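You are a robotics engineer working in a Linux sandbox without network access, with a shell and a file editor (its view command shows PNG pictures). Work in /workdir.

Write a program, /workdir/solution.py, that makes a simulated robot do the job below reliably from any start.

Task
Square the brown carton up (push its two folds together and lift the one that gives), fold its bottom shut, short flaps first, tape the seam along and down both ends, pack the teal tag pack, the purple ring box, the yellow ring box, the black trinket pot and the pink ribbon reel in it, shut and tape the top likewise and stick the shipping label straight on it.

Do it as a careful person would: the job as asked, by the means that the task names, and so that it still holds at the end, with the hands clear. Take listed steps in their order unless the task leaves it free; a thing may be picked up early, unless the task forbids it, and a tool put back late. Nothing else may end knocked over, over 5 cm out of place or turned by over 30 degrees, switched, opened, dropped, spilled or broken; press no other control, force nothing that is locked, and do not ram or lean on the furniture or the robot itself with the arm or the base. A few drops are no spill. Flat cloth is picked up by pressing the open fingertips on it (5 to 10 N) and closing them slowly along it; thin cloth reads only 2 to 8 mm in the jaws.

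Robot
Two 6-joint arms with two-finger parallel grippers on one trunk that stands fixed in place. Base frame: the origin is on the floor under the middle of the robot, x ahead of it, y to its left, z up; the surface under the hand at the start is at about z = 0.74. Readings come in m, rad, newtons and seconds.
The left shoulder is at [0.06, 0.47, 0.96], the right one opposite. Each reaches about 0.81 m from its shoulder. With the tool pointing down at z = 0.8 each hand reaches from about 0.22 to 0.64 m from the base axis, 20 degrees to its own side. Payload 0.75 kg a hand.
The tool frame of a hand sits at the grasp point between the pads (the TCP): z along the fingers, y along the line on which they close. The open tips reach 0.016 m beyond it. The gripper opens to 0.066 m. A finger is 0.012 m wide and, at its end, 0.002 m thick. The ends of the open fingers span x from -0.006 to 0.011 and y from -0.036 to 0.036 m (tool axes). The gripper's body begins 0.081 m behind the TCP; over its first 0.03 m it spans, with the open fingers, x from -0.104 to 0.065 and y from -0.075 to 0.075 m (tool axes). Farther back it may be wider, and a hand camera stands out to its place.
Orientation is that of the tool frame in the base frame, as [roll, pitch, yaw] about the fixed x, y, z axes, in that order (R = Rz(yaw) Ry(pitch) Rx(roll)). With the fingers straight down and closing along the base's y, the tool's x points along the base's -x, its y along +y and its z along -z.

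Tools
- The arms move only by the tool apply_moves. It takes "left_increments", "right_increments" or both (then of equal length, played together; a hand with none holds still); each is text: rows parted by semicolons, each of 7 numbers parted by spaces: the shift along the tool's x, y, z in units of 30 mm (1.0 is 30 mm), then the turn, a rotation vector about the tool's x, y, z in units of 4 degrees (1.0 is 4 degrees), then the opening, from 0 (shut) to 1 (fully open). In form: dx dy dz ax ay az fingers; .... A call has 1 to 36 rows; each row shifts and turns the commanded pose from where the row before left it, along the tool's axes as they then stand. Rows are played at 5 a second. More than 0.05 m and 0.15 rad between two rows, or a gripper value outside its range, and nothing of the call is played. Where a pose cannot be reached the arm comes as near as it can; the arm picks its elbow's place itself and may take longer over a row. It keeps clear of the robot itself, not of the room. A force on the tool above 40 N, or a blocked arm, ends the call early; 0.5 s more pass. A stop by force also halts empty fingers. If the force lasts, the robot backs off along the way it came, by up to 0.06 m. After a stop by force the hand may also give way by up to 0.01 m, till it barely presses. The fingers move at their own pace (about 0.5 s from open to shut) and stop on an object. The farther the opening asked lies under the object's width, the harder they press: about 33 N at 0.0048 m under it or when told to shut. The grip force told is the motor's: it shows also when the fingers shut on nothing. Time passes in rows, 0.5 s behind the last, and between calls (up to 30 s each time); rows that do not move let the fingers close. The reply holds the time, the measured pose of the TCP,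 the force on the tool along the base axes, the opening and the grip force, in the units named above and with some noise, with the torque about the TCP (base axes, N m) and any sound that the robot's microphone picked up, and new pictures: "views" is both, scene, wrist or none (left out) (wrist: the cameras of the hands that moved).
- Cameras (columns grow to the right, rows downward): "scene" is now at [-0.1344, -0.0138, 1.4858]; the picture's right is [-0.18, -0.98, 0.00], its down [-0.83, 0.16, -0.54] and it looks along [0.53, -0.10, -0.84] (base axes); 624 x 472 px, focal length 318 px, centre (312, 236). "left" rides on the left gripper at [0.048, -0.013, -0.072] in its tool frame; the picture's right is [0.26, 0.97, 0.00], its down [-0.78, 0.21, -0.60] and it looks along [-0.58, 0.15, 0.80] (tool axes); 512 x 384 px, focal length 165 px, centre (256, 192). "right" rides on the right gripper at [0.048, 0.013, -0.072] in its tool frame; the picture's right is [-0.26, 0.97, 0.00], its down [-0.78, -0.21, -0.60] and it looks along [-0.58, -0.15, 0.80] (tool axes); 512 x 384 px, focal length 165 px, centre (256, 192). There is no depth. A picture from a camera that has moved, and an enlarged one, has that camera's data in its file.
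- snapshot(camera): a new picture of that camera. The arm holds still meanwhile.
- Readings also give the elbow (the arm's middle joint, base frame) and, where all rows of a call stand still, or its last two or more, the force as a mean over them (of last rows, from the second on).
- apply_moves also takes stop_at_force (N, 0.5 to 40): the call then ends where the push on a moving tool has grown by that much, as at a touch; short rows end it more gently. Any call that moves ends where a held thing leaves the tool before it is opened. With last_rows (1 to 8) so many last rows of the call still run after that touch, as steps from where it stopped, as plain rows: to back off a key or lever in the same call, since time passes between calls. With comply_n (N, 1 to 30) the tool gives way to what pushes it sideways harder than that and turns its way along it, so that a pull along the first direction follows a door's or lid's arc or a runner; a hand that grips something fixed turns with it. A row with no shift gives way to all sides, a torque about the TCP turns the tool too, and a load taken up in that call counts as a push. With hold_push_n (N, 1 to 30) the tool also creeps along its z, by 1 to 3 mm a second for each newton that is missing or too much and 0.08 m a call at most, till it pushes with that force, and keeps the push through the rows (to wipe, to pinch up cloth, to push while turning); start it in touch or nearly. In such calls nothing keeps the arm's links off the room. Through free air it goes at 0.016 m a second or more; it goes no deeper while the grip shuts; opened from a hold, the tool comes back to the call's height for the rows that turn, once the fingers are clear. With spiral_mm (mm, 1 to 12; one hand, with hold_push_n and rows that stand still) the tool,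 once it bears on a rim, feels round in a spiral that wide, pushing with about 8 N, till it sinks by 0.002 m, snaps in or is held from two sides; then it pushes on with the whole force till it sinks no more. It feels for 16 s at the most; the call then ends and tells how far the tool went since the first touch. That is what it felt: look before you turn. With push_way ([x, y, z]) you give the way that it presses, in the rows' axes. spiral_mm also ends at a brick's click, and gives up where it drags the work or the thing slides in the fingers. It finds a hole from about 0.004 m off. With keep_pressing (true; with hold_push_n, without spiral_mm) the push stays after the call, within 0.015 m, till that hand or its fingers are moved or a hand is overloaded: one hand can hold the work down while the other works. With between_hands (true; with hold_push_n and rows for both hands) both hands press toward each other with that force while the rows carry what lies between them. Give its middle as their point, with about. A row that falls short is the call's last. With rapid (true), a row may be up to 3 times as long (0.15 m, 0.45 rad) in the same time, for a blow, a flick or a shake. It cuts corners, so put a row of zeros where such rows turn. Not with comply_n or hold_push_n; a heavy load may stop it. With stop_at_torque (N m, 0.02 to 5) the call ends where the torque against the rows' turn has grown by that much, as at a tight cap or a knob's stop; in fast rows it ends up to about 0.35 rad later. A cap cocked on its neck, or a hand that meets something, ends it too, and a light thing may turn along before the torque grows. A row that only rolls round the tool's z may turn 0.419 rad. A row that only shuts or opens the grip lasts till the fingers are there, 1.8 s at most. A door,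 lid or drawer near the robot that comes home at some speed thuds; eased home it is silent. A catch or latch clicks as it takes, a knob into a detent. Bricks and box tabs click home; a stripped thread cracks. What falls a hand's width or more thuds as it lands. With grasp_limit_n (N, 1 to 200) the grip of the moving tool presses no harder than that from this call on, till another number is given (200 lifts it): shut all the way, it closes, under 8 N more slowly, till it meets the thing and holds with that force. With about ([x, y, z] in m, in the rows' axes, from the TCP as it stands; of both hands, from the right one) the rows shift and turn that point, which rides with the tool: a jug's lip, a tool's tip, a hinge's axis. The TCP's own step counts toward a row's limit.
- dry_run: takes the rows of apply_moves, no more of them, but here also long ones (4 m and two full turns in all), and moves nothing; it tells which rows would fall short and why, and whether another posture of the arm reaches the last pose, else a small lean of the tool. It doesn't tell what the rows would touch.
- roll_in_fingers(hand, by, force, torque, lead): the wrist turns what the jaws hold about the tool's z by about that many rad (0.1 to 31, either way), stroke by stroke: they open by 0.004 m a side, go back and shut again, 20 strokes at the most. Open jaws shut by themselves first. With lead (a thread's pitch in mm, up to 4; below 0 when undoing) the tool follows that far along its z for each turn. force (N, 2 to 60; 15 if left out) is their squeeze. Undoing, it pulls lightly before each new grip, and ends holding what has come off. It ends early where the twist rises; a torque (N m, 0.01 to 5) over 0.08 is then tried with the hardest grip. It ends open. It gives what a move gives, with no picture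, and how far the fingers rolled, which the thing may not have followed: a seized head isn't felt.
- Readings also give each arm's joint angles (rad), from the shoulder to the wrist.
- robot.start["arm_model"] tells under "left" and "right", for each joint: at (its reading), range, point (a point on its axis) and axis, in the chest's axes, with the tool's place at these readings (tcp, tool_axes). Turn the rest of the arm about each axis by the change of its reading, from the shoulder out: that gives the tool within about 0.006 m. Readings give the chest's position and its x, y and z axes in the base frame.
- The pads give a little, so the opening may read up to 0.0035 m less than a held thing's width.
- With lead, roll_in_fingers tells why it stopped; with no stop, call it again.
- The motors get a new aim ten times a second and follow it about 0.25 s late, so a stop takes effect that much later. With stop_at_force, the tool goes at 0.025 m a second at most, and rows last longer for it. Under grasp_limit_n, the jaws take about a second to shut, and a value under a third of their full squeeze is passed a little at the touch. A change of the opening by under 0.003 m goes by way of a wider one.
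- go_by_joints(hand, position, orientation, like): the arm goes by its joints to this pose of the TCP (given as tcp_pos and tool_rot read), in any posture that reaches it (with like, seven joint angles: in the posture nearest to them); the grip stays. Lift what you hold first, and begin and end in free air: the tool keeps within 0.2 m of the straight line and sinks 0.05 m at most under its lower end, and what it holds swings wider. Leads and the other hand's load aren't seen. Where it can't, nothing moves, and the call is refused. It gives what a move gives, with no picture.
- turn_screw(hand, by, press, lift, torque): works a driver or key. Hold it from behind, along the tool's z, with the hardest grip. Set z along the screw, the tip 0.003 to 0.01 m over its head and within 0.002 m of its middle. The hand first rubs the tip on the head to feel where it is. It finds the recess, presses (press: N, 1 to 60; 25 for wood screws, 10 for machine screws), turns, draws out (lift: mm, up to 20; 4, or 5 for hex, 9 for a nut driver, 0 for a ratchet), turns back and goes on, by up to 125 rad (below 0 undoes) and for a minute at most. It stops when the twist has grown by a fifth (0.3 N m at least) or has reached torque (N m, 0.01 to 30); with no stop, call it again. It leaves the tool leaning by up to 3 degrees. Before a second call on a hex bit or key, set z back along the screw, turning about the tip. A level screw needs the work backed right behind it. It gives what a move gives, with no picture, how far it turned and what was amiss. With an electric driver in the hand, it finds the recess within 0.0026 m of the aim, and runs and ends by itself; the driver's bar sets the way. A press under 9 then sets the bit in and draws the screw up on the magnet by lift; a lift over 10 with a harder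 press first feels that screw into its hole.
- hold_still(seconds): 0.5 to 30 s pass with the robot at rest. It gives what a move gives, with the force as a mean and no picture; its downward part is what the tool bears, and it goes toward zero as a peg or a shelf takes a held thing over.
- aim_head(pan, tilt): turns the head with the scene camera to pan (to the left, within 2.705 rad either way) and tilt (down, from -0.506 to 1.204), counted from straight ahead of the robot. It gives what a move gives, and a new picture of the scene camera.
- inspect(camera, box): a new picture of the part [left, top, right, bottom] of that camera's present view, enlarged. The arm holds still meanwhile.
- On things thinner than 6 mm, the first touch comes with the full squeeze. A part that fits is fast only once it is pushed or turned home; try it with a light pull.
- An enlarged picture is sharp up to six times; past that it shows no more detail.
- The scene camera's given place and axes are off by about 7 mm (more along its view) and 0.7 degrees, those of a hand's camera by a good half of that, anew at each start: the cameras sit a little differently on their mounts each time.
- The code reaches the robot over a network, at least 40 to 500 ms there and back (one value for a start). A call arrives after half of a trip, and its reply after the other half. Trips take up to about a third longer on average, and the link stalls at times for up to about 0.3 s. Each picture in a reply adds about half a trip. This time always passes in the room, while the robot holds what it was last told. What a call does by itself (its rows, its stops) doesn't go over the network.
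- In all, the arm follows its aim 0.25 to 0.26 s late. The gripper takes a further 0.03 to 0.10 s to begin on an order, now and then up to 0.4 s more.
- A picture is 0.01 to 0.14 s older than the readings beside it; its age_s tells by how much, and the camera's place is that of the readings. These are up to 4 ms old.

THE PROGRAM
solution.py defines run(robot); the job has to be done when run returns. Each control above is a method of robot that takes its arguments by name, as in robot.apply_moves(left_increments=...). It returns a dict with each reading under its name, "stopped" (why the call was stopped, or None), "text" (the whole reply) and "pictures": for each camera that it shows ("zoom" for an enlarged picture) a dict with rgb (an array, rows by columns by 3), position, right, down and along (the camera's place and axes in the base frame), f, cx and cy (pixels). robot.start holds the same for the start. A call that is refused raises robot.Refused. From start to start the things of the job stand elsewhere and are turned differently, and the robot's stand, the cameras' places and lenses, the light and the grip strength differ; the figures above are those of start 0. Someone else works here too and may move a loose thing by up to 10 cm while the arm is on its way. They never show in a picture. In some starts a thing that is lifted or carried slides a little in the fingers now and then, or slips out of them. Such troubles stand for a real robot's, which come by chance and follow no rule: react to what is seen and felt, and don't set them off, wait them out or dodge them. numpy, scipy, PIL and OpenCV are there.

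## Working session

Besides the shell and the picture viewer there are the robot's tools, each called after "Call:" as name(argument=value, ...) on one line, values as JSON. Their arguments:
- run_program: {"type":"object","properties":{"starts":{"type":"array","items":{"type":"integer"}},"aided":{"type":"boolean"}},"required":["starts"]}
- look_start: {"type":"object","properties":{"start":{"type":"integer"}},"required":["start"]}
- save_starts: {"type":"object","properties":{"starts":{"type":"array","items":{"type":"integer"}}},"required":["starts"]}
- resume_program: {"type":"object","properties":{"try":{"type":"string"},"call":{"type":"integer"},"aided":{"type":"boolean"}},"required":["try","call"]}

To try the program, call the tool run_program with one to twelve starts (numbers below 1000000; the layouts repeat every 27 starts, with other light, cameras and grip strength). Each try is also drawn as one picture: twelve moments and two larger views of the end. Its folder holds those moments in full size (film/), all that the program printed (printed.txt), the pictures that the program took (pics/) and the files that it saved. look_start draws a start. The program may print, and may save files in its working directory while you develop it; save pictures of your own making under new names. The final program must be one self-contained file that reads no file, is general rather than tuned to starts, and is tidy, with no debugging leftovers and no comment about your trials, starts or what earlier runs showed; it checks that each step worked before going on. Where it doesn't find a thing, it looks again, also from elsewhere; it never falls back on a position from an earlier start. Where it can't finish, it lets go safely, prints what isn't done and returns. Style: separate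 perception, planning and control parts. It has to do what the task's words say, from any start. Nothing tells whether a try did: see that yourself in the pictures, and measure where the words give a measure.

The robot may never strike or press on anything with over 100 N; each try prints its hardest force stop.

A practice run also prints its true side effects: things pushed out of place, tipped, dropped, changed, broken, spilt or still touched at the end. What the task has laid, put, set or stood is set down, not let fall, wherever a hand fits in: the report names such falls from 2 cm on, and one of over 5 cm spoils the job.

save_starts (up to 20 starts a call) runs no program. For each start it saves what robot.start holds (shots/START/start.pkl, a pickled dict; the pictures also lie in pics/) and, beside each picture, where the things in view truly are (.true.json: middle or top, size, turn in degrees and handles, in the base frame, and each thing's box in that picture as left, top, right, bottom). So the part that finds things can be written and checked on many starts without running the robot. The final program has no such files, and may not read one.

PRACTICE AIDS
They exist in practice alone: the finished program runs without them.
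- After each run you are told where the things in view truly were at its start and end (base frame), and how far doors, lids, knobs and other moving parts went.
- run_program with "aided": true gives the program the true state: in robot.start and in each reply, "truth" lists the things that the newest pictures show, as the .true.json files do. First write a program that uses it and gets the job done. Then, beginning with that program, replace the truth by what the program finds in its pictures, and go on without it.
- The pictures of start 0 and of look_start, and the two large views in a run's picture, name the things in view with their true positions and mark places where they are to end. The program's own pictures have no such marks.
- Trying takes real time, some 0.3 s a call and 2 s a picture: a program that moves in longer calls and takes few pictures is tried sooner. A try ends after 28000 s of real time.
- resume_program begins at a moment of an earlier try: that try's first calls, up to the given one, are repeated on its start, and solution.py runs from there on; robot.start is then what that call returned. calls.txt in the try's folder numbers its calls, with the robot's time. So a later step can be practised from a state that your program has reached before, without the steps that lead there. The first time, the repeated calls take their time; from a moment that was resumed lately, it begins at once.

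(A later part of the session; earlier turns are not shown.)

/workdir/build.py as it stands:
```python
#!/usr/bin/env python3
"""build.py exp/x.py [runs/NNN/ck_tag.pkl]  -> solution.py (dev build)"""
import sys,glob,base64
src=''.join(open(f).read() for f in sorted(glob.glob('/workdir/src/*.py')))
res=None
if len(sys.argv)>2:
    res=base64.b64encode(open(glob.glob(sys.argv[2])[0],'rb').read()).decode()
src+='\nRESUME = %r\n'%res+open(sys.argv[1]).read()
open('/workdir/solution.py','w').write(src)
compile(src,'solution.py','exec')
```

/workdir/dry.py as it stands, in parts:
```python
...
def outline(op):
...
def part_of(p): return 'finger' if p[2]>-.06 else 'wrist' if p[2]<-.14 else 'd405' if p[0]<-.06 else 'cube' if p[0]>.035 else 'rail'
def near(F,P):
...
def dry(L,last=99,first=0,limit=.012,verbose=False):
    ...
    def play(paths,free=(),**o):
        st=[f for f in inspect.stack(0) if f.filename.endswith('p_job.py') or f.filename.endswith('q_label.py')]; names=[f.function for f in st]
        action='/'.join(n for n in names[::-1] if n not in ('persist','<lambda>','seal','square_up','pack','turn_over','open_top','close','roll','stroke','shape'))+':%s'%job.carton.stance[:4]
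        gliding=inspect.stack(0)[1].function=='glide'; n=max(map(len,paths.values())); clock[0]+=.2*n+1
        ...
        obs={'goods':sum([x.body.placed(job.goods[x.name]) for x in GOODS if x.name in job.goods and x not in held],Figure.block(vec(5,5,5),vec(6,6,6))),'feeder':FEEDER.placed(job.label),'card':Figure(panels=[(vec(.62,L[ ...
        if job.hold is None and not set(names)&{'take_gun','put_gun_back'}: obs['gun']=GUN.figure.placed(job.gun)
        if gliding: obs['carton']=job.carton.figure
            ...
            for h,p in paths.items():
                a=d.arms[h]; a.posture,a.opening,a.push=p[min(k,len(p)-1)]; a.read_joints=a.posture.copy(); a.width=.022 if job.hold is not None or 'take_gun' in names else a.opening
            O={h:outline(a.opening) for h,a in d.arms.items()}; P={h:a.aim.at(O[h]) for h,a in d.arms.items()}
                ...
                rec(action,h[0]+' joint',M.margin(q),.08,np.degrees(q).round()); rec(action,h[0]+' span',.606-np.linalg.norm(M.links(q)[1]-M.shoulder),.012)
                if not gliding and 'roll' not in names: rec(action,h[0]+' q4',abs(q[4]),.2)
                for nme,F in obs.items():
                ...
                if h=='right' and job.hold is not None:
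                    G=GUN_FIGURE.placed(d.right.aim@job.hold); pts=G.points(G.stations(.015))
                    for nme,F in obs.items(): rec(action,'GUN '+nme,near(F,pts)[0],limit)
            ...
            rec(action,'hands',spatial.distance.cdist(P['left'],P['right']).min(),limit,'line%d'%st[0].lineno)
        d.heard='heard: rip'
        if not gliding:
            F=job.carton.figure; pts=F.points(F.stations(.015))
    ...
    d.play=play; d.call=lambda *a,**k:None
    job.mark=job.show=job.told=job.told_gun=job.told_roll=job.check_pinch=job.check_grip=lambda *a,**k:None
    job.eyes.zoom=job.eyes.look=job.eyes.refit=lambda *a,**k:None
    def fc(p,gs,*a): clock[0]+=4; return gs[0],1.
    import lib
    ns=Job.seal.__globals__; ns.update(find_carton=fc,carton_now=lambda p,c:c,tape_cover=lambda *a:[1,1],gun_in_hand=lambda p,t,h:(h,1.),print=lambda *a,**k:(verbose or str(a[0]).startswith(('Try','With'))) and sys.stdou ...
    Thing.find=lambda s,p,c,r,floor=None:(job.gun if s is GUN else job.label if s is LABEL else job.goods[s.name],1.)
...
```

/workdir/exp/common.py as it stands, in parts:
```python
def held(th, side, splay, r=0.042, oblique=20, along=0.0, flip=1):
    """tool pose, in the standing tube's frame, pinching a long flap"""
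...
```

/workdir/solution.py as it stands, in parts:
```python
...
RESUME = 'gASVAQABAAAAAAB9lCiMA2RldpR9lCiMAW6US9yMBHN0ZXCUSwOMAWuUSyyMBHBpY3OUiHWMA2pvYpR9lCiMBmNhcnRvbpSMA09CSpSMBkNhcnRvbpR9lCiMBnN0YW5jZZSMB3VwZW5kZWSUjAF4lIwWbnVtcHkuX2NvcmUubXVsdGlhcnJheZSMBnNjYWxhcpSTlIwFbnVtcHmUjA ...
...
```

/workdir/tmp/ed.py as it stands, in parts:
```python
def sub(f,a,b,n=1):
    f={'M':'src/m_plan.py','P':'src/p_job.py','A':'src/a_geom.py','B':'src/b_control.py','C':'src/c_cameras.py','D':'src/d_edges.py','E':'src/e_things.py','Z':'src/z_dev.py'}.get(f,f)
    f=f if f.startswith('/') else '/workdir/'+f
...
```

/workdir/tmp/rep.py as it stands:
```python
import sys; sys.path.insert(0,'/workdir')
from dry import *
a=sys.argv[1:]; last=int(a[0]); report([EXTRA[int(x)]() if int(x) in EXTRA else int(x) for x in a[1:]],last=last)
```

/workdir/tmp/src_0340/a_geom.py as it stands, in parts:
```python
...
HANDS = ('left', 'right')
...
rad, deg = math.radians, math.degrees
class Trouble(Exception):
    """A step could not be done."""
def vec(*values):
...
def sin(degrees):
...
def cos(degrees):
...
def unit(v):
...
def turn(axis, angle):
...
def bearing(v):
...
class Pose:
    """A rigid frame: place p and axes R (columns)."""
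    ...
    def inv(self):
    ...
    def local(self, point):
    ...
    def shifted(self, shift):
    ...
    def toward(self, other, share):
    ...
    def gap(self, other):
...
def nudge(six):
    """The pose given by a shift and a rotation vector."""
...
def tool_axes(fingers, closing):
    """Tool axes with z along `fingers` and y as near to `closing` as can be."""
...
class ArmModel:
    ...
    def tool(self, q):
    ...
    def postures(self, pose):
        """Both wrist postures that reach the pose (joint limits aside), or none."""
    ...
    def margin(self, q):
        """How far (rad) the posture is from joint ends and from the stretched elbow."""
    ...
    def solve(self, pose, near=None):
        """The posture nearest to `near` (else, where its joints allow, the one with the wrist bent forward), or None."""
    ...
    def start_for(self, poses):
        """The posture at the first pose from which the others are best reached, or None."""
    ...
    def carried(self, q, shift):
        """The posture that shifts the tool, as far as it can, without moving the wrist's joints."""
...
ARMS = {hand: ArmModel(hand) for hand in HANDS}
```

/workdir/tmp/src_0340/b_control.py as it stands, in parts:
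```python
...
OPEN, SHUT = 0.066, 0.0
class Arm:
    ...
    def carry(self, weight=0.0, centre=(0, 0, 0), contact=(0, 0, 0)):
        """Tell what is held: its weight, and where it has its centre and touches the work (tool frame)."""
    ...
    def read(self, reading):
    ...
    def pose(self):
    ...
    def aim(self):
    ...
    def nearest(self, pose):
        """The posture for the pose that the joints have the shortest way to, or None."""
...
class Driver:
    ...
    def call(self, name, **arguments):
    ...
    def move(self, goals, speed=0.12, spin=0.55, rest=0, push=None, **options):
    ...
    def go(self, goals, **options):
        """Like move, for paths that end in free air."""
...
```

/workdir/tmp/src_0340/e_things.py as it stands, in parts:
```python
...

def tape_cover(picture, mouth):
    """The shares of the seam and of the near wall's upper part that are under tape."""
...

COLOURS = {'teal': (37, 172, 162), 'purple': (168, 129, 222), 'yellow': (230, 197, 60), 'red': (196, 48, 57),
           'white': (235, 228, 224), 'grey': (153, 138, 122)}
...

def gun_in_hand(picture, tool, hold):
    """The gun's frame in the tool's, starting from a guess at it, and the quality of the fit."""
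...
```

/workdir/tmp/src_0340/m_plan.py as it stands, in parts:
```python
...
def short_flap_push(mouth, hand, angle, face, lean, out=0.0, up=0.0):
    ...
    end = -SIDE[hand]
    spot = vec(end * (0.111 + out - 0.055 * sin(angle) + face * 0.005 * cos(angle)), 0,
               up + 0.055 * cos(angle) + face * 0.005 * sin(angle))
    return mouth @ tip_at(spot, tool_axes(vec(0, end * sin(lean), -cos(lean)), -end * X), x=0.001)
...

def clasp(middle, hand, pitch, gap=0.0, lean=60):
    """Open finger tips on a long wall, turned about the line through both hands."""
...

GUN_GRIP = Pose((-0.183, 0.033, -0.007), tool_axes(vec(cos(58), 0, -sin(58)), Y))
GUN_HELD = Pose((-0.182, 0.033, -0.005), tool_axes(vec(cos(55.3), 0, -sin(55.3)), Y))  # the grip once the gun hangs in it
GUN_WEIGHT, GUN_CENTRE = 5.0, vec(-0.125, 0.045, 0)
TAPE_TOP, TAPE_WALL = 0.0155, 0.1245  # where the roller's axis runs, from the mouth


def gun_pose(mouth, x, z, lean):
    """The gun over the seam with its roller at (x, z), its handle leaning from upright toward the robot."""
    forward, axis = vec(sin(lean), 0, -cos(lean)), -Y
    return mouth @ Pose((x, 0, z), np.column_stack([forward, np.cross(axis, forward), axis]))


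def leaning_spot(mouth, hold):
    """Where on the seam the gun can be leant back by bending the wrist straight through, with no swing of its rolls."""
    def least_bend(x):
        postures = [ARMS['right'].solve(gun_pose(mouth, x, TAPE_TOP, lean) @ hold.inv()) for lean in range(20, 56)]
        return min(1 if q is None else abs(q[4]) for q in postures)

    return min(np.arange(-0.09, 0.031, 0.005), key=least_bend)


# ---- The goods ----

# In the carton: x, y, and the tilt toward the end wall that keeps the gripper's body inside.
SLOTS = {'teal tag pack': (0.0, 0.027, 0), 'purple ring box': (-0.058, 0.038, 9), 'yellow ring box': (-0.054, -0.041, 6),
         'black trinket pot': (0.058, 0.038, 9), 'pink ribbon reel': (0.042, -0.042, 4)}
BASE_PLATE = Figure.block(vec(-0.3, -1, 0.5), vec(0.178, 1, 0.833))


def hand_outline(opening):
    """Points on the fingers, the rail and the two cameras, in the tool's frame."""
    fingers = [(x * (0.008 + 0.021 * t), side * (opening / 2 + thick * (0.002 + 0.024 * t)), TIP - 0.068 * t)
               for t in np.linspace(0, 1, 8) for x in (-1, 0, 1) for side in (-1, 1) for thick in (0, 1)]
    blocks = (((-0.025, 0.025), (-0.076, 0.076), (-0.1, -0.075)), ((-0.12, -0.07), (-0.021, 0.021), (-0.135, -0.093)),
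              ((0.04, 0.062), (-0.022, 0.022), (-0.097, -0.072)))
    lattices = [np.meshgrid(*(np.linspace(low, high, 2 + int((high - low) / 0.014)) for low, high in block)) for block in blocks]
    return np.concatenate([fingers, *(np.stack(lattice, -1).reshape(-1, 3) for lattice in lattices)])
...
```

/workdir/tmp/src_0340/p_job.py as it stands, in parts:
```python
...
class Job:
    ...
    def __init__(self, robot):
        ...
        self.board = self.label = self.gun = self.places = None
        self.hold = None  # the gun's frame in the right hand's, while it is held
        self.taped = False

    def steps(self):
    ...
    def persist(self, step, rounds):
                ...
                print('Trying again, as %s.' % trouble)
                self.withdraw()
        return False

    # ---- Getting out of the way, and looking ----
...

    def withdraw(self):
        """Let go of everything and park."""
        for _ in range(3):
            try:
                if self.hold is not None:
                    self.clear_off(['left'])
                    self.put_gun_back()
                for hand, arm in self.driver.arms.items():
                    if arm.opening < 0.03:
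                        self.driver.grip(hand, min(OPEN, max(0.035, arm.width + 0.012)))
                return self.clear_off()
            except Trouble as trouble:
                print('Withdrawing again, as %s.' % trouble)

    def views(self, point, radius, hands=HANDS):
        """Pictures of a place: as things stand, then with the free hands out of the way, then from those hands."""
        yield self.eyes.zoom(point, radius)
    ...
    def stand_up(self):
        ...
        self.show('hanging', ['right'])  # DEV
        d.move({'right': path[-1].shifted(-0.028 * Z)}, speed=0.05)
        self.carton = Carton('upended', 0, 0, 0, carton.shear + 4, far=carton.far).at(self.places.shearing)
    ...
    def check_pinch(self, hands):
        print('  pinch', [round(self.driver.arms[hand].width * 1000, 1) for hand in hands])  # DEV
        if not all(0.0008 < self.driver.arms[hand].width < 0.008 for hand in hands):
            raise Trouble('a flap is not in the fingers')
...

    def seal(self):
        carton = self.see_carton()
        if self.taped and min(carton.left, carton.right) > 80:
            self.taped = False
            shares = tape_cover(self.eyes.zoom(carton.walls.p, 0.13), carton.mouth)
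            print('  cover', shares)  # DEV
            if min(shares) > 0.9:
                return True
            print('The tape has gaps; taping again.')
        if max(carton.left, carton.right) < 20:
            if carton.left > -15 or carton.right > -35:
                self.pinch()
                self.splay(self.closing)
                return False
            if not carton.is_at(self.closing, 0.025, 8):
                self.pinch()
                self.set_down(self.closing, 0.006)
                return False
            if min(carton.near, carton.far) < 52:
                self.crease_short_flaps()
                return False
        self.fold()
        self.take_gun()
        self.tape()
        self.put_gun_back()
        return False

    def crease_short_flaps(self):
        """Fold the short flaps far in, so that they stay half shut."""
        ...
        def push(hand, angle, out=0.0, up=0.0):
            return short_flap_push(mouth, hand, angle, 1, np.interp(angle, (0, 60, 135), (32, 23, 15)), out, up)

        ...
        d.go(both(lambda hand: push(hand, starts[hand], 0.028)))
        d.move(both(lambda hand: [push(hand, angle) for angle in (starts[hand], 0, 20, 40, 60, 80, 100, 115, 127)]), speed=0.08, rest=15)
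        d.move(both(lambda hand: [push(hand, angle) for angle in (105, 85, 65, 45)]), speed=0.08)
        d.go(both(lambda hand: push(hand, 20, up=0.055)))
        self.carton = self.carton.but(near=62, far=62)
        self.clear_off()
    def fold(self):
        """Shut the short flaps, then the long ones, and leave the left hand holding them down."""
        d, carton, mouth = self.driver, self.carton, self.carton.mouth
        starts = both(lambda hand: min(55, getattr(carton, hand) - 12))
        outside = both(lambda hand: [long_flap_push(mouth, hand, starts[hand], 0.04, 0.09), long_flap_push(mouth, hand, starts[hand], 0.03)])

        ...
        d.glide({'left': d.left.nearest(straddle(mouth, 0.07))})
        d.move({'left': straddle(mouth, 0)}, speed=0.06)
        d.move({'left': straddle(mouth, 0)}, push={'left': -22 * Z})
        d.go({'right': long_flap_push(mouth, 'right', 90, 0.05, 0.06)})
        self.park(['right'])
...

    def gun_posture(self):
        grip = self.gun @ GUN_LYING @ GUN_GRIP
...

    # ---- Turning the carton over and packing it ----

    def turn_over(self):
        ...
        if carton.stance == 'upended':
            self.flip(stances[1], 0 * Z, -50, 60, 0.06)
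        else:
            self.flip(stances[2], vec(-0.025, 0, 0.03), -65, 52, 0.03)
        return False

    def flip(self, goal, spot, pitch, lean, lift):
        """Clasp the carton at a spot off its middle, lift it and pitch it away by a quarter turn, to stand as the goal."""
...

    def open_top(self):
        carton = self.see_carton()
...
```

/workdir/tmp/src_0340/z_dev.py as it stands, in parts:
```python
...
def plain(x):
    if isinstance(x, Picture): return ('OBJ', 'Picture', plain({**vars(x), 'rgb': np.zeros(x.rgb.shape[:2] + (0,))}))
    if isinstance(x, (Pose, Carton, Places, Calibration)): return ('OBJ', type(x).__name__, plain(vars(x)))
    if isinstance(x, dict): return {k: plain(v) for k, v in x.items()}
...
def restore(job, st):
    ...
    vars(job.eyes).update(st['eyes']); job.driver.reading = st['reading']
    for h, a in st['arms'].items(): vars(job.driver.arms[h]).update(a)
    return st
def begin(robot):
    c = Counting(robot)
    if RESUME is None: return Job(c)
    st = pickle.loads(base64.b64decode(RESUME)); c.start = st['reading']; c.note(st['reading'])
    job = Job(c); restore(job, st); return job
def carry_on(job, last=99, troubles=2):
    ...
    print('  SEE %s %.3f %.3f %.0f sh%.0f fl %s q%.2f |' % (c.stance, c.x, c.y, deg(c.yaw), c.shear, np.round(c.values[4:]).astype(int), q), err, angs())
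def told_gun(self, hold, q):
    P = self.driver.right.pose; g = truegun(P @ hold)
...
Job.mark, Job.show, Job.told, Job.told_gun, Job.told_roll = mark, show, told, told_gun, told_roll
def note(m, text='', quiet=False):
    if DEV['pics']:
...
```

```bash
cd /workdir && cat > src/n_gun.py <<'EOF'
class Roller:
    """Guides the roller of the tape gun in the right hand.

    Pressed, the gun gives in the fingers and the arm trails, so the hand's camera checks on it after every move.
    """

    def __init__(self, driver, eyes):
        self.driver, self.eyes, self.arm = driver, eyes, driver.right
        self.hold = GUN_HELD  # the gun's frame in the tool's, when it touches nothing
        self.give = np.zeros(3)  # how far the pressed roller has given way from there
        self.trim = np.zeros(3)  # how far the arm trails its aim at the roller
        self.arm.carry(GUN_WEIGHT, self.hold.at(GUN_CENTRE), self.hold.p)

    def look(self):
        """The gun's frame in the tool's."""
        for _ in range(2):
            seen, quality = gun_in_hand(self.eyes.look('right'), self.arm.pose)
            self.quality = quality  # DEV
            if quality > 0.42 and 0.018 < self.arm.width < 0.028:
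                return seen
        raise Trouble('the tape gun does not sit right in the hand')

    def tool_for(self, gun):
        return gun.shifted(self.trim) @ self.hold.shifted(self.give).inv()

    def roll(self, gun, force=0 * Z):
        """Take the gun to a pose, pressing its roller on with the force. Returns the sounds that it made."""
        self.give = self.give * force.any()
        self.driver.move({'right': self.tool_for(gun)}, speed=0.04, push={'right': force})
        seen = self.look()
        miss = self.arm.aim.at(seen.p) - self.arm.pose.at(seen.p) - self.trim
        if force.any():
            self.give = seen.p - self.hold.p
            miss -= unit(force) * (miss @ unit(force))
        else:
            self.hold = seen
        self.trim = np.clip(self.trim + 0.7 * miss, -0.015, 0.015)
        self.told_roll(gun, force, seen)  # DEV
        return self.driver.heard

    def press(self, gun, force):
        """Press until tape is heard to come off the roll, which is returned, or until the gun gives no further."""
        for _ in range(4):
            given = self.give
            if 'rip' in self.roll(gun, force):
                return True
            if np.linalg.norm(self.give - given) < 0.003:
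                break
        return False

    def lift_off(self):
        """Draw the gun off what it presses on, and out to the right."""
        away = -0.015 * unit(self.arm.push) if self.arm.push.any() else 0 * Z
        free = self.arm.aim.shifted(self.arm.aim.R @ self.give + away)
        self.give = np.zeros(3)
        self.driver.go({'right': [free, free.shifted(-0.14 * Y)]}, speed=0.05)


EOF
python3 - <<'EOF'
import sys; sys.path.insert(0,'tmp'); from ed import *
# ---- perception
between('E','def tape_cover(picture, mouth):','COLOURS = ','''# Where the tape belongs: each face's frame from the mouth, with x along the tape, and the span along that.
TAPED_FACES = {'seam': (Pose(CARD * Z), (-0.104, 0.105)),
               'near end': (Pose(-(HALF_LENGTH + CARD / 2) * X, turn(Y, rad(90))), (0.008, 0.053)),
               'far end': (Pose((HALF_LENGTH + CARD / 2) * X, turn(Y, rad(90))), (0.008, 0.053))}


def tape_share(picture, mouth, name):
    """How much of a face's middle line is under tape, which is less blue than the card beside it."""
    face, span = TAPED_FACES[name]
    rgb = cv2.blur(picture.sample(grid(mouth @ face, span, (-0.06, 0.061), 0.002)).astype(np.float32), (3, 1)) + 5
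    blue, aside = np.log(rgb[..., 2] / rgb[..., 0]), np.abs(np.arange(-30, 31)) * 0.002
    taped = blue < np.median(blue[aside > 0.042]) - 0.15
    note_tape(picture, name, rgb, blue, aside, taped)  # DEV
    return np.mean(taped[(aside > 0.003) & (aside < 0.011)].mean(0) > 0.7)


''')
s=open('src/e_things.py').read(); i=s.index('def gun_in_hand(')
s=s[:i]+'''# What the right hand's camera sees of the gun when it's held.
GUN_FACE = (Figure.ring(HUB + 0.024 * Z, 0.054) + Figure.ring(HUB + 0.024 * Z, 0.0375) + Figure.ring(HUB + 0.029 * Z, 0.013)
            + Figure(Figure.panel(vec(-0.225, 0.0225, 0.015), 0.021 * Y, 0.058 * X, sides=3).lines))
GUN_HELD = Pose((-0.192, 0.033, -0.002), tool_axes(vec(cos(36), 0, -sin(36)), -Y)).inv()  # its usual frame in the tool's


def gun_in_hand(picture, tool):
    """The held gun's frame in the tool's, and the quality of the fit."""
    def slipped(values):
        return Pose(R=GUN_HELD.R) @ nudge(values) @ Pose(-GUN_HELD.inv().p)

    match = Match(Edges(picture), lambda values: GUN_FACE.placed(tool @ slipped(values)), np.zeros(6),
                  (0.008, 0.002, 0.005, 0.12, 0.15, 0.12))
    trials = [vec(shift, 0, 0, -twist * swing, rise, swing) for shift in (-0.005, 0, 0.005, 0.01) for twist in (0, 0.5, 1)
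              for rise in np.arange(-0.32, 0.1, 0.04) for swing in np.arange(-0.2, 0.21, 0.04)]
    match.solve(sorted(trials, key=match.rough)[-5:])
    note(match, quiet=match.quality > 0.55)  # DEV
    return slipped(match.values), match.quality


'''
open('src/e_things.py','w').write(s)
# ---- planning
between('M','GUN_GRIP = Pose(','# ---- The goods ----','''GUN_WEIGHT, GUN_CENTRE = 5.0, vec(-0.125, 0.045, 0)


def gun_pick(gun):
    """The right arm's posture for gripping the lying gun's handle, with the big camera over the handle's end."""
    model = ARMS['right']
    options = [(min(model.margin(q), 0.5) - 0.002 * slope + 0.05 * (q[4] > 0), q) for slope in range(52, 72)
               for q in model.postures(gun @ GUN_LYING @ Pose((-0.188, 0.033, 0.003), tool_axes(vec(cos(slope), 0, -sin(slope)), -Y)))
               if model.margin(q) > 0]
    if not options:
        raise Trouble('the tape gun is out of reach')
    return max(options, key=lambda option: option[0])[1]


def gun_pose(mouth, x, z, lean):
    """The gun over the seam with its roller at (x, z), its handle leaning from upright toward the robot."""
    forward, axis = vec(sin(lean), 0, -cos(lean)), -Y
    return mouth @ Pose((x, 0, z), np.column_stack([forward, np.cross(axis, forward), axis]))


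def gun_ready(mouth):
    """Where the gun waits, over and to the right of the carton."""
    return gun_pose(mouth, 0.08, 0.06, 20).shifted(-0.17 * Y)


# A strip's course, as (x, z, lean): the roller presses at each spot on a face, and goes round the corners in the air.
UP_FAR_END = [(0.1245, z, 3) for z in (-0.048, -0.03, -0.012)]
ROUND_FAR_CORNER = [(0.129, -0.006, 10), (0.128, 0.024, 17), (0.101, 0.023, 17)]
ALONG_SEAM = [(x, 0.0155, np.interp(x, (-0.105, -0.02, 0.04, 0.1), (50, 32, 21, 16))) for x in np.linspace(0.101, -0.103, 12)]
ROUND_NEAR_CORNER = [(-0.11, 0.022, 51), (-0.134, 0.016, 54), (-0.13, -0.011, 56)]
DOWN_NEAR_END = [(-0.1245, z, 56) for z in (-0.012, -0.03, -0.048)]


''')
sub('M','''    spot = vec(end * (0.111 + out - 0.055 * sin(angle) + face * 0.005 * cos(angle)), 0,
               up + 0.055 * cos(angle) + face * 0.005 * sin(angle))''','''    spot = vec(end * (0.111 + out - 0.055 * sin(angle) + face * 0.005 * cos(angle)), end * np.interp(face * angle, (20, 60), (0.017, 0.003)) * (face > 0),
               up + 0.055 * cos(angle) + face * 0.005 * sin(angle))''')
# ---- job
sub('P','''        self.hold = None  # the gun's frame in the right hand's, while it is held
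        self.taped = False
''','''        self.roller = None  # while the tape gun is held
        self.creased = False  # whether the upper short flaps have been folded far in
''')
between('P','    def withdraw(self):','    def views(','''    def withdraw(self):
        """Put the tape gun back, let go of everything and park. Says whether that was done."""
        for _ in range(3):
            try:
                if self.roller:
                    self.put_gun_back()
                for hand, arm in self.driver.arms.items():
                    if arm.opening < 0.03:
                        self.driver.grip(hand, min(OPEN, max(0.035, arm.width + 0.012)))
                self.clear_off()
                return True
            except Trouble as trouble:
                print('Withdrawing again, as %s.' % trouble)
        return False

''')
sub('P','''                self.withdraw()
        return False
''','''                if not self.withdraw():
                    break
        return False
''')
sub('P','< 0.008 for hand in hands','< 0.012 for hand in hands')
sub('P','path[-1].shifted(-0.028 * Z)','path[-1].shifted(-0.04 * Z)')
between('P','    def seal(self):','    def crease_short_flaps','''    def seal(self):
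        carton = self.see_carton()
        if min(carton.left, carton.right) > 80:
            if not carton.is_at(self.closing, 0.025, 8):
                self.carry(carton, 0 * Z, -10, 60, 0.02)
            elif self.is_taped():
                return True
            else:
                self.tape(fresh=False)
        elif max(carton.left, carton.right) > 20:
            self.fold()
            self.tape(fresh=True)
        elif carton.left > -15 or carton.right > -35:
            self.pinch()
            self.splay(self.closing)
        elif not carton.is_at(self.closing, 0.025, 8):
            self.pinch()
            self.set_down(self.closing, 0.006)
        elif carton.near < 52 or not self.creased:
            self.crease_short_flaps()
        else:
            self.fold()
            self.tape(fresh=True)
        return False

''')
sub('P','''speed=0.08, rest=15)
''','''speed=0.08, rest=15)
        self.show('creased')  # DEV
        self.creased = max(d.left.lag, d.right.lag) < 0.02
''')
sub('P','''        """Shut the short flaps, then the long ones, and leave the left hand holding them down."""
        d, carton, mouth = self.driver, self.carton, self.carton.mouth
''','''        """Shut the short flaps, then the long ones, and leave the left hand holding them down."""
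        d, carton, mouth = self.driver, self.carton, self.carton.mouth
        self.creased = False
''')
sub('P','''        d.move({'left': straddle(mouth, 0)}, speed=0.06)
        d.move({'left': straddle(mouth, 0)}, push={'left': -22 * Z})
        d.go({'right': long''','''        self.bear_down(straddle(mouth, 0))
        d.go({'right': long''')
between('P','    def gun_posture(self):','    # ---- Turning the carton over','''    def bear_down(self, pose):
        """Hold the carton down with the left hand."""
        self.driver.move({'left': pose}, speed=0.06)
        self.driver.move({'left': pose}, push={'left': -22 * Z})

    def take_gun(self):
        """Pick the gun up by its handle, loosely at first, so that it sinks against the hand and can slip no further."""
        d, model = self.driver, ARMS['right']
        for _ in range(4):
            self.gun = self.see(GUN, self.gun.p, 0.12, ['right'])
            q = gun_pick(self.gun)
            high = model.carried(q, vec(-0.02, 0, 0.13))
            d.glide({'right': [np.r_[high[:4], max(high[4], 0.4), high[5]], high, model.carried(q, vec(-0.01, 0, 0.05))]}, opening=OPEN)
            now, quality = GUN.find(self.eyes.look('right'), self.gun.p, 0.12)
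            if quality < 0.4 or now.gap(self.gun)[0] < 0.012 and now.gap(self.gun)[1] < rad(8):
                d.glide({'right': q}, speed=0.06)
                if 0.018 < d.grip('right', SHUT, grasp_limit_n=9) < 0.027:
                    break
                d.grip('right', OPEN, grasp_limit_n=200)
            self.clear_off(['right'])
        else:
            raise Trouble('the tape gun cannot be gripped')
        self.roller = Roller(d, self.eyes)
        d.glide({'right': [model.carried(q, up * Z) for up in (0.06, 0.12)]}, speed=0.05)
        d.grip('right', SHUT, grasp_limit_n=200)
        d.call('hold_still', seconds=1)
        self.roller.hold = self.roller.look()
        d.glide({'right': [model.carried(q, 0.17 * Z), model.solve(self.roller.tool_for(gun_ready(self.carton.mouth)))]})
        self.mark('gun')  # DEV

    def put_gun_back(self):
        d, model = self.driver, ARMS['right']
        if d.right.width > 0.015:
            q = gun_pick(self.gun)
            if self.carton.mouth.local(d.right.aim.at(self.roller.hold.p))[1] > -0.1:
                self.roller.lift_off()
            self.clear_off(['left'])
            if d.right.aim.gap(model.tool(q))[0] > 0.15:
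                d.glide({'right': [model.solve(self.roller.tool_for(gun_ready(self.carton.mouth))), model.carried(q, 0.17 * Z)]})
            d.glide({'right': model.carried(q, 0.1 * Z)})
            d.glide({'right': [model.carried(q, up * Z) for up in (0.05, 0.001)]}, speed=0.04)
            self.show('gun down', ['right'])  # DEV
            if d.right.pose.gap(model.tool(q))[0] > 0.025:
                raise Trouble('the tape gun does not go down on the table')
        self.roller = None
        d.right.carry()
        d.grip('right', 0.05, grasp_limit_n=200)
        self.clear_off()

    def tape(self, fresh):
        """Lay one strip up the far end, along the seam and down the near end, and cut it there.

        Tape rips off the roll as it's laid on bare card, but for a strip's beginning; till then the roller presses harder.
        """
        d, mouth = self.driver, self.carton.mouth
        if not fresh:
            d.glide({'left': straddle(mouth, 0.07)}, opening=OPEN)
            self.confirm_carton()
            self.bear_down(straddle(mouth, 0))
        self.take_gun()
        roller = self.roller

        def fly(spots):
            for spot in spots:
                roller.roll(gun_pose(mouth, *spot))

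        def lay(spots, force, audible=fresh):
            for spot in spots:
                any(roller.press(gun_pose(mouth, *spot), more * mouth.R @ force) for more in ((1, 1.15, 1.3) if audible else (1.1,)))

        beyond = gun_pose(mouth, 0.145, 0.025, 20)
        d.go({'right': [roller.tool_for(gun) for gun in (beyond.shifted(vec(0, -0.1, 0.01)), beyond, gun_pose(mouth, 0.14, -0.02, 12))]})
        fly([(0.138, -0.044, 5), (0.128, *UP_FAR_END[0][1:])])
        lay(UP_FAR_END[:1], -5 * X, False)
        lay(UP_FAR_END[1:], -5.5 * X)
        fly(ROUND_FAR_CORNER)
        lay(ALONG_SEAM[:3], -6.5 * Z)
        d.go({'left': [straddle(mouth, 0.05), straddle(mouth, 0.07).shifted(vec(-0.03, 0.12, 0))]})
        lay(ALONG_SEAM[3:9], -6.5 * Z)
        d.glide({'left': d.left.nearest(top_pin(mouth, 0.07).shifted(0.05 * Y))})
        d.go({'left': top_pin(mouth, 0.02)})
        self.bear_down(top_pin(mouth, 0))
        lay(ALONG_SEAM[9:], -6.5 * Z)
        self.mark('edge')  # DEV
        fly(ROUND_NEAR_CORNER)
        lay(DOWN_NEAR_END, 5.5 * X)
        x, z, _ = DOWN_NEAR_END[-1]
        any('snap' in roller.roll(gun_pose(mouth, x, z, lean), mouth.R @ (4 * X)) for lean in (47, 41, 36, 32))
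        roller.roll(gun_pose(mouth, x - 0.02, z, 45))
        d.go({'right': roller.tool_for(gun_pose(mouth, -0.165, -0.02, 52))}, speed=0.05)
        self.put_gun_back()
        self.carton = self.carton.but(left=90, right=90)

    def is_taped(self):
        """Look for the tape on the seam and the near end, and with the right hand's camera on the far end."""
        mouth = self.carton.mouth
        picture = self.eyes.zoom(mouth.at(0, 0, -0.02), 0.13)
        shares = {name: tape_share(picture, mouth, name) for name in ('seam', 'near end')}
        self.driver.glide({'right': [far_end_view(mouth).shifted(vec(-0.04, -0.06, 0.08)), far_end_view(mouth)]}, opening=OPEN)
        shares['far end'] = tape_share(self.eyes.look('right'), mouth, 'far end')
        self.clear_off(['right'])
        print('  shares', shares)  # DEV
        bare = [name for name, share in shares.items() if share < 0.85]
        if bare:
            print('The tape has gaps on the %s.' % ' and the '.join(bare))
        return not bare

''')
sub('M','''def clasp(''','''def far_end_view(mouth):
    """The right hand behind the carton, its camera facing the far end."""
    return mouth @ Pose((0.17, -0.05, 0.035), leaning(20, 45, 180))


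def clasp(''')
sub('P','''            self.flip(stances[1], 0 * Z, -50, 60, 0.06)''','''            self.carry(stances[1], 0 * Z, -50, 60, 0.06)''')
sub('P','''            self.flip(stances[2], vec''','''            self.carry(stances[2], vec''')
between('P','    def flip(self','    def open_top','''    def carry(self, goal, spot, pitch, lean, lift):
        """Clasp the carton at a spot off its middle and set it on the closing place, pitched away to its next stance if the goal has that."""
        d, goal = self.driver, goal.at(self.places.closing[goal.stance])
        start, end = (Pose(carton.walls.p, carton.place.R) for carton in (self.carton, goal))
        swing = 0 if goal.stance == self.carton.stance else 90

        def hands(frame, share, gap=0.0):
            return both(lambda hand: clasp(frame @ Pose(turn(Y, rad(share * swing)) @ spot), hand, pitch + share * swing, gap, lean))

        def aloft(share):
            between = start.toward(end, share)
            return hands(Pose((*between.p[:2], start.p[2] + lift), between.R), share)

        beside = hands(start, 0, 0.04)
        way = both(lambda hand: [aloft(share)[hand] for share in np.linspace(0, 1, 7)])
        d.glide(both(lambda hand: [ARMS[hand].start_for([beside[hand].shifted(up * (Z + 0.5 * SIDE[hand] * Y)), *way[hand]]) for up in (0.1, 0)]),
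                opening=OPEN)
        self.confirm_carton()
        press = both(lambda hand: -7 * SIDE[hand] * start.R[:, 1])
        d.go(hands(start, 0, 0.012))
        d.move(hands(start, 0), speed=0.04)
        d.move(hands(start, 0), push=press, rest=1)
        d.move(aloft(0), push=press, speed=0.08)
        d.move(way, push=press)
        self.carton = goal
        d.move(hands(end.shifted(0.002 * Z), 1), push=press, speed=0.06, rest=1)
        d.go(hands(end, 1, 0.03), speed=0.08)
        d.go({hand: pose.shifted(0.12 * Z) for hand, pose in hands(end, 1, 0.05).items()})
        self.clear_off()

''')
# ---- dev
between('Z','def told_gun(','def note(m','''def told_roll(self, gun, force, seen):
    d = self.driver; M = Pose(gun.p, turn(Z, bearing(gun.R[:, 2]) + math.pi / 2)); G = d.right.pose @ seen; g = truegun(G); h = seen.inv()
    mm = lambda v: (np.asarray(v) * 1000).round().astype(int)
    lean = lambda F: deg(math.atan2(*(M.R.T @ F.R[:, 0])[[0, 2]] * (1, -1)))
    print('   roll %s l%.0f f%s e%s' % (mm(JOB[0].carton.mouth.local(gun.p))[::2], lean(gun), (M.R.T @ force)[::2].round(1), mm(M.local(G.p))), g and 'true%s l%.0f' % (mm(M.local(g.p)), lean(g)),
          'give%s trim%s a%.0f q%.2f w%.1f' % (mm(M.R.T @ d.right.pose.R @ self.give), mm(self.trim), deg(math.atan2(-h.R[2, 2], h.R[0, 2])), self.quality, d.right.width * 1000), d.heard[7:])
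def note_tape(picture, name, rgb, blue, aside, taped):
    if not DEV['pics']: return
    keep(picture, 't%04d' % DEV['n']); cv2.imwrite('t%04d_%s.png' % (DEV['n'], name[:4].strip()), cv2.resize(rgb.clip(0, 255).astype(np.uint8), None, fx=3, fy=3)[..., ::-1])
    row = taped.mean(1) > 0.5
    print('  tape', name, (blue[aside < 0.011].mean(0) - np.median(blue[aside > 0.042]))[::8 if name == 'seam' else 3].round(2), 'across', np.flatnonzero(row)[[0, -1]] * 2 - 60 if row.any() else None)
Job.mark, Job.show, Job.told, Roller.told_roll = mark, show, told, told_roll
JOB = []
''')
sub('Z','(Pose, Carton, Places, Calibration)): return (\'OBJ\', type(x).__name__, plain(vars(x)))','(Pose, Carton, Places, Calibration, Roller)): return (\'OBJ\', type(x).__name__, plain(part(x, \'driver\', \'eyes\', \'arm\')))')
sub('Z','''    for h, a in st['arms'].items(): vars''','''    if job.roller: job.roller.driver, job.roller.eyes, job.roller.arm = job.driver, job.eyes, job.driver.right
    for h, a in st['arms'].items(): vars''')
sub('Z','''    if RESUME is None: return Job(c)''','''    if RESUME is None: JOB[:] = [Job(c)]; return JOB[0]''')
sub('Z','''job = Job(c); restore(job, st); return job''','''job = Job(c); restore(job, st); JOB[:] = [job]; return job''')
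# harness
s=open('dry.py').read()
s=s.replace("job.hold is None","job.roller is None").replace("job.hold is not None","job.roller is not None").replace("d.right.aim@job.hold","d.right.aim@job.roller.hold")
s=s.replace("job.told_gun=job.told_roll=","").replace("tape_cover=lambda *a:[1,1],gun_in_hand=lambda p,t,h:(h,1.)","tape_share=lambda *a:1,gun_in_hand=lambda p,t:(GUN_HELD,1.)")
s=s.replace("    import lib\n","    import lib; Roller.told_roll=lambda *a:None\n").replace("f.filename.endswith('q_label.py')","f.filename.endswith('n_gun.py')").replace("'roll','stroke','shape'","'roll','press','lay','fly','<genexpr>','shape'")
s=s.replace("if not gliding and 'roll' not in names:","if not gliding:").replace("d.heard='heard: rip'","d.heard='heard: rip, snap' if 'lay' in names else ''")
open('dry.py','w').write(s)
EOF
cat lib.py; time python3 tmp/rep.py 3 7 0 2 3 2>&1 | tail -60
```

```text
import glob as _g
for _f in sorted(_g.glob('/workdir/src/*.py')): exec(compile(open(_f).read(),_f,'exec'))
7 edge 0.112 t 422
0 edge 0.012 t 442
2 edge 0.024 t 463
3 edge -0.005 t 462
bend_flap:lyin r plate 0.009 rail line231 starts [0, 7, 3, 2]
shear/splay:upen l q4 0.181  starts [3, 7, 0, 2]
crease_short_flaps:upen hands 0.003 line406 starts [3, 7, 0, 2]
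tape/take_gun:upen r q4 0.040  starts [2, 7, 3]
tape/put_gun_back:upen r q4 0.040  starts [2, 7, 3]
drag:lyin CARTON card 0.000  starts [3, 2]
drag:lyin CARTON gun 0.011  starts [3]
bend_flap:lyin l joint 0.061 [-54.  64.  54. -29.  17.  36.] starts [3]
squeeze:lyin r gun 0.003 finger line268 starts [3]
real	1m48.362s
user	1m48.017s
sys	0m0.292s
```

```bash
cd /workdir && ./py <<'EOF'
import dry
from dry import outline, part_of
mouth=Carton('upended',.365,-.1,0).mouth
for angle in (60,80,100,115,127):
    O=outline(0); P={h:short_flap_push(mouth,h,angle,1,np.interp(angle,(0,60,135),(32,23,15))).at(O) for h in HANDS}
    D=spatial.distance.cdist(P['left'],P['right']); i,j=np.unravel_index(D.argmin(),D.shape)
    P0={h:P[h]+SIDE[h]*.003*Y for h in HANDS}
    print(angle,round(D.min()*1000),part_of(O[i]),part_of(O[j]),O[i],O[j],round(spatial.distance.cdist(P0['left'],P0['right']).min()*1000))
EOF
```

```text
60 18 rail rail [-0.025   0.0622 -0.075 ] [-0.025  0.076 -0.075] 24
80 11 rail rail [-0.025   0.0345 -0.075 ] [-0.025  0.076 -0.075] 17
100 3 rail rail [-0.025   0.0345 -0.075 ] [-0.025  0.076 -0.075] 9
115 7 rail rail [-0.025   0.0484 -0.075 ] [-0.025  0.076 -0.075] 7
127 4 rail rail [-0.025   0.0484 -0.0875] [-0.025   0.076  -0.0875] 4
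```

```bash
cd /workdir && ./py <<'EOF'
import dry
from dry import outline, part_of, near
for st,x in (('upended',.365),('upright',.385)):
  c=Carton(st,x,-.1,0,90,-25,0,-45,0); mouth=c.mouth; F=c.figure; F=Figure(panels=F.panels[[0,1,6,7]])
  for last in (15,18,21):
    out=[]
    for angle in (60,80,100,115,127):
        O=outline(0); T={h:short_flap_push(mouth,h,angle,1,np.interp(angle,(0,60,135),(32,23,last))) for h in HANDS}; P={h:T[h].at(O) for h in HANDS}
        D=spatial.distance.cdist(P['left'],P['right'])
        out.append((angle,round(D.min()*1000),[(round(near(F,P[h])[0]*1000),part_of(O[near(F,P[h])[1]]),round(ARMS[h].margin(ARMS[h].solve(T[h])),2)) for h in HANDS]))
    print(st,last); [print('  ',o) for o in out[2:]]
EOF
```

```text
upended 15
   (100, 3, [(19, 'cube', (0.33)), (37, 'cube', (0.7))])
   (115, 7, [(16, 'cube', (0.31)), (30, 'cube', (0.67))])
   (127, 4, [(13, 'cube', (0.29)), (25, 'cube', (0.64))])
upended 18
   (100, 9, [(16, 'cube', (0.36)), (34, 'cube', (0.71))])
   (115, 8, [(12, 'cube', (0.34)), (26, 'cube', (0.68))])
   (127, 5, [(9, 'cube', (0.34)), (20, 'cube', (0.65))])
upended 21
   (100, 14, [(14, 'cube', (0.39)), (31, 'cube', (0.72))])
   (115, 14, [(8, 'cube', (0.38)), (22, 'cube', (0.7))])
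   (127, 12, [(5, 'cube', (0.38)), (15, 'cube', (0.67))])
upright 15
   (100, 3, [(19, 'cube', (0.23)), (37, 'cube', (0.56))])
   (115, 7, [(16, 'cube', (0.2)), (30, 'cube', (0.52))])
   (127, 4, [(13, 'cube', (0.18)), (25, 'cube', (0.48))])
upright 18
   (100, 9, [(16, 'cube', (0.26)), (34, 'cube', (0.57))])
   (115, 8, [(12, 'cube', (0.23)), (26, 'cube', (0.53))])
   (127, 5, [(9, 'cube', (0.22)), (20, 'cube', (0.5))])
upright 21
   (100, 14, [(14, 'cube', (0.28)), (31, 'cube', (0.57))])
   (115, 14, [(8, 'cube', (0.26)), (22, 'cube', (0.54))])
   (127, 12, [(5, 'cube', (0.26)), (15, 'cube', (0.51))])
```

```bash
cd /workdir && python3 - <<'EOF'
import sys; sys.path.insert(0,'tmp'); from ed import *
sub('P','(32, 23, 15)), out, up)',"(32, 23, 15 if hand == 'left' else 21)), out, up)")
sub('M','''    spot = vec(end * (0.111 + out - 0.055 * sin(angle) + face * 0.005 * cos(angle)), end * np.interp(face * angle, (20, 60), (0.017, 0.003)) * (face > 0),
               up +''','''    past = np.interp(angle, (20, 60, 90), (0.017, 0.003, 0.001)) if face > 0 else 0  # so that the finger's side meets the flap's middle
    spot = vec(end * (0.111 + out - 0.055 * sin(angle) + face * 0.005 * cos(angle)), end * past,
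               up +''')
EOF
cat exp/to12.py; ./build.py exp/to12.py
```

```text
def run(robot):
    carry_on(begin(robot), 12)
```

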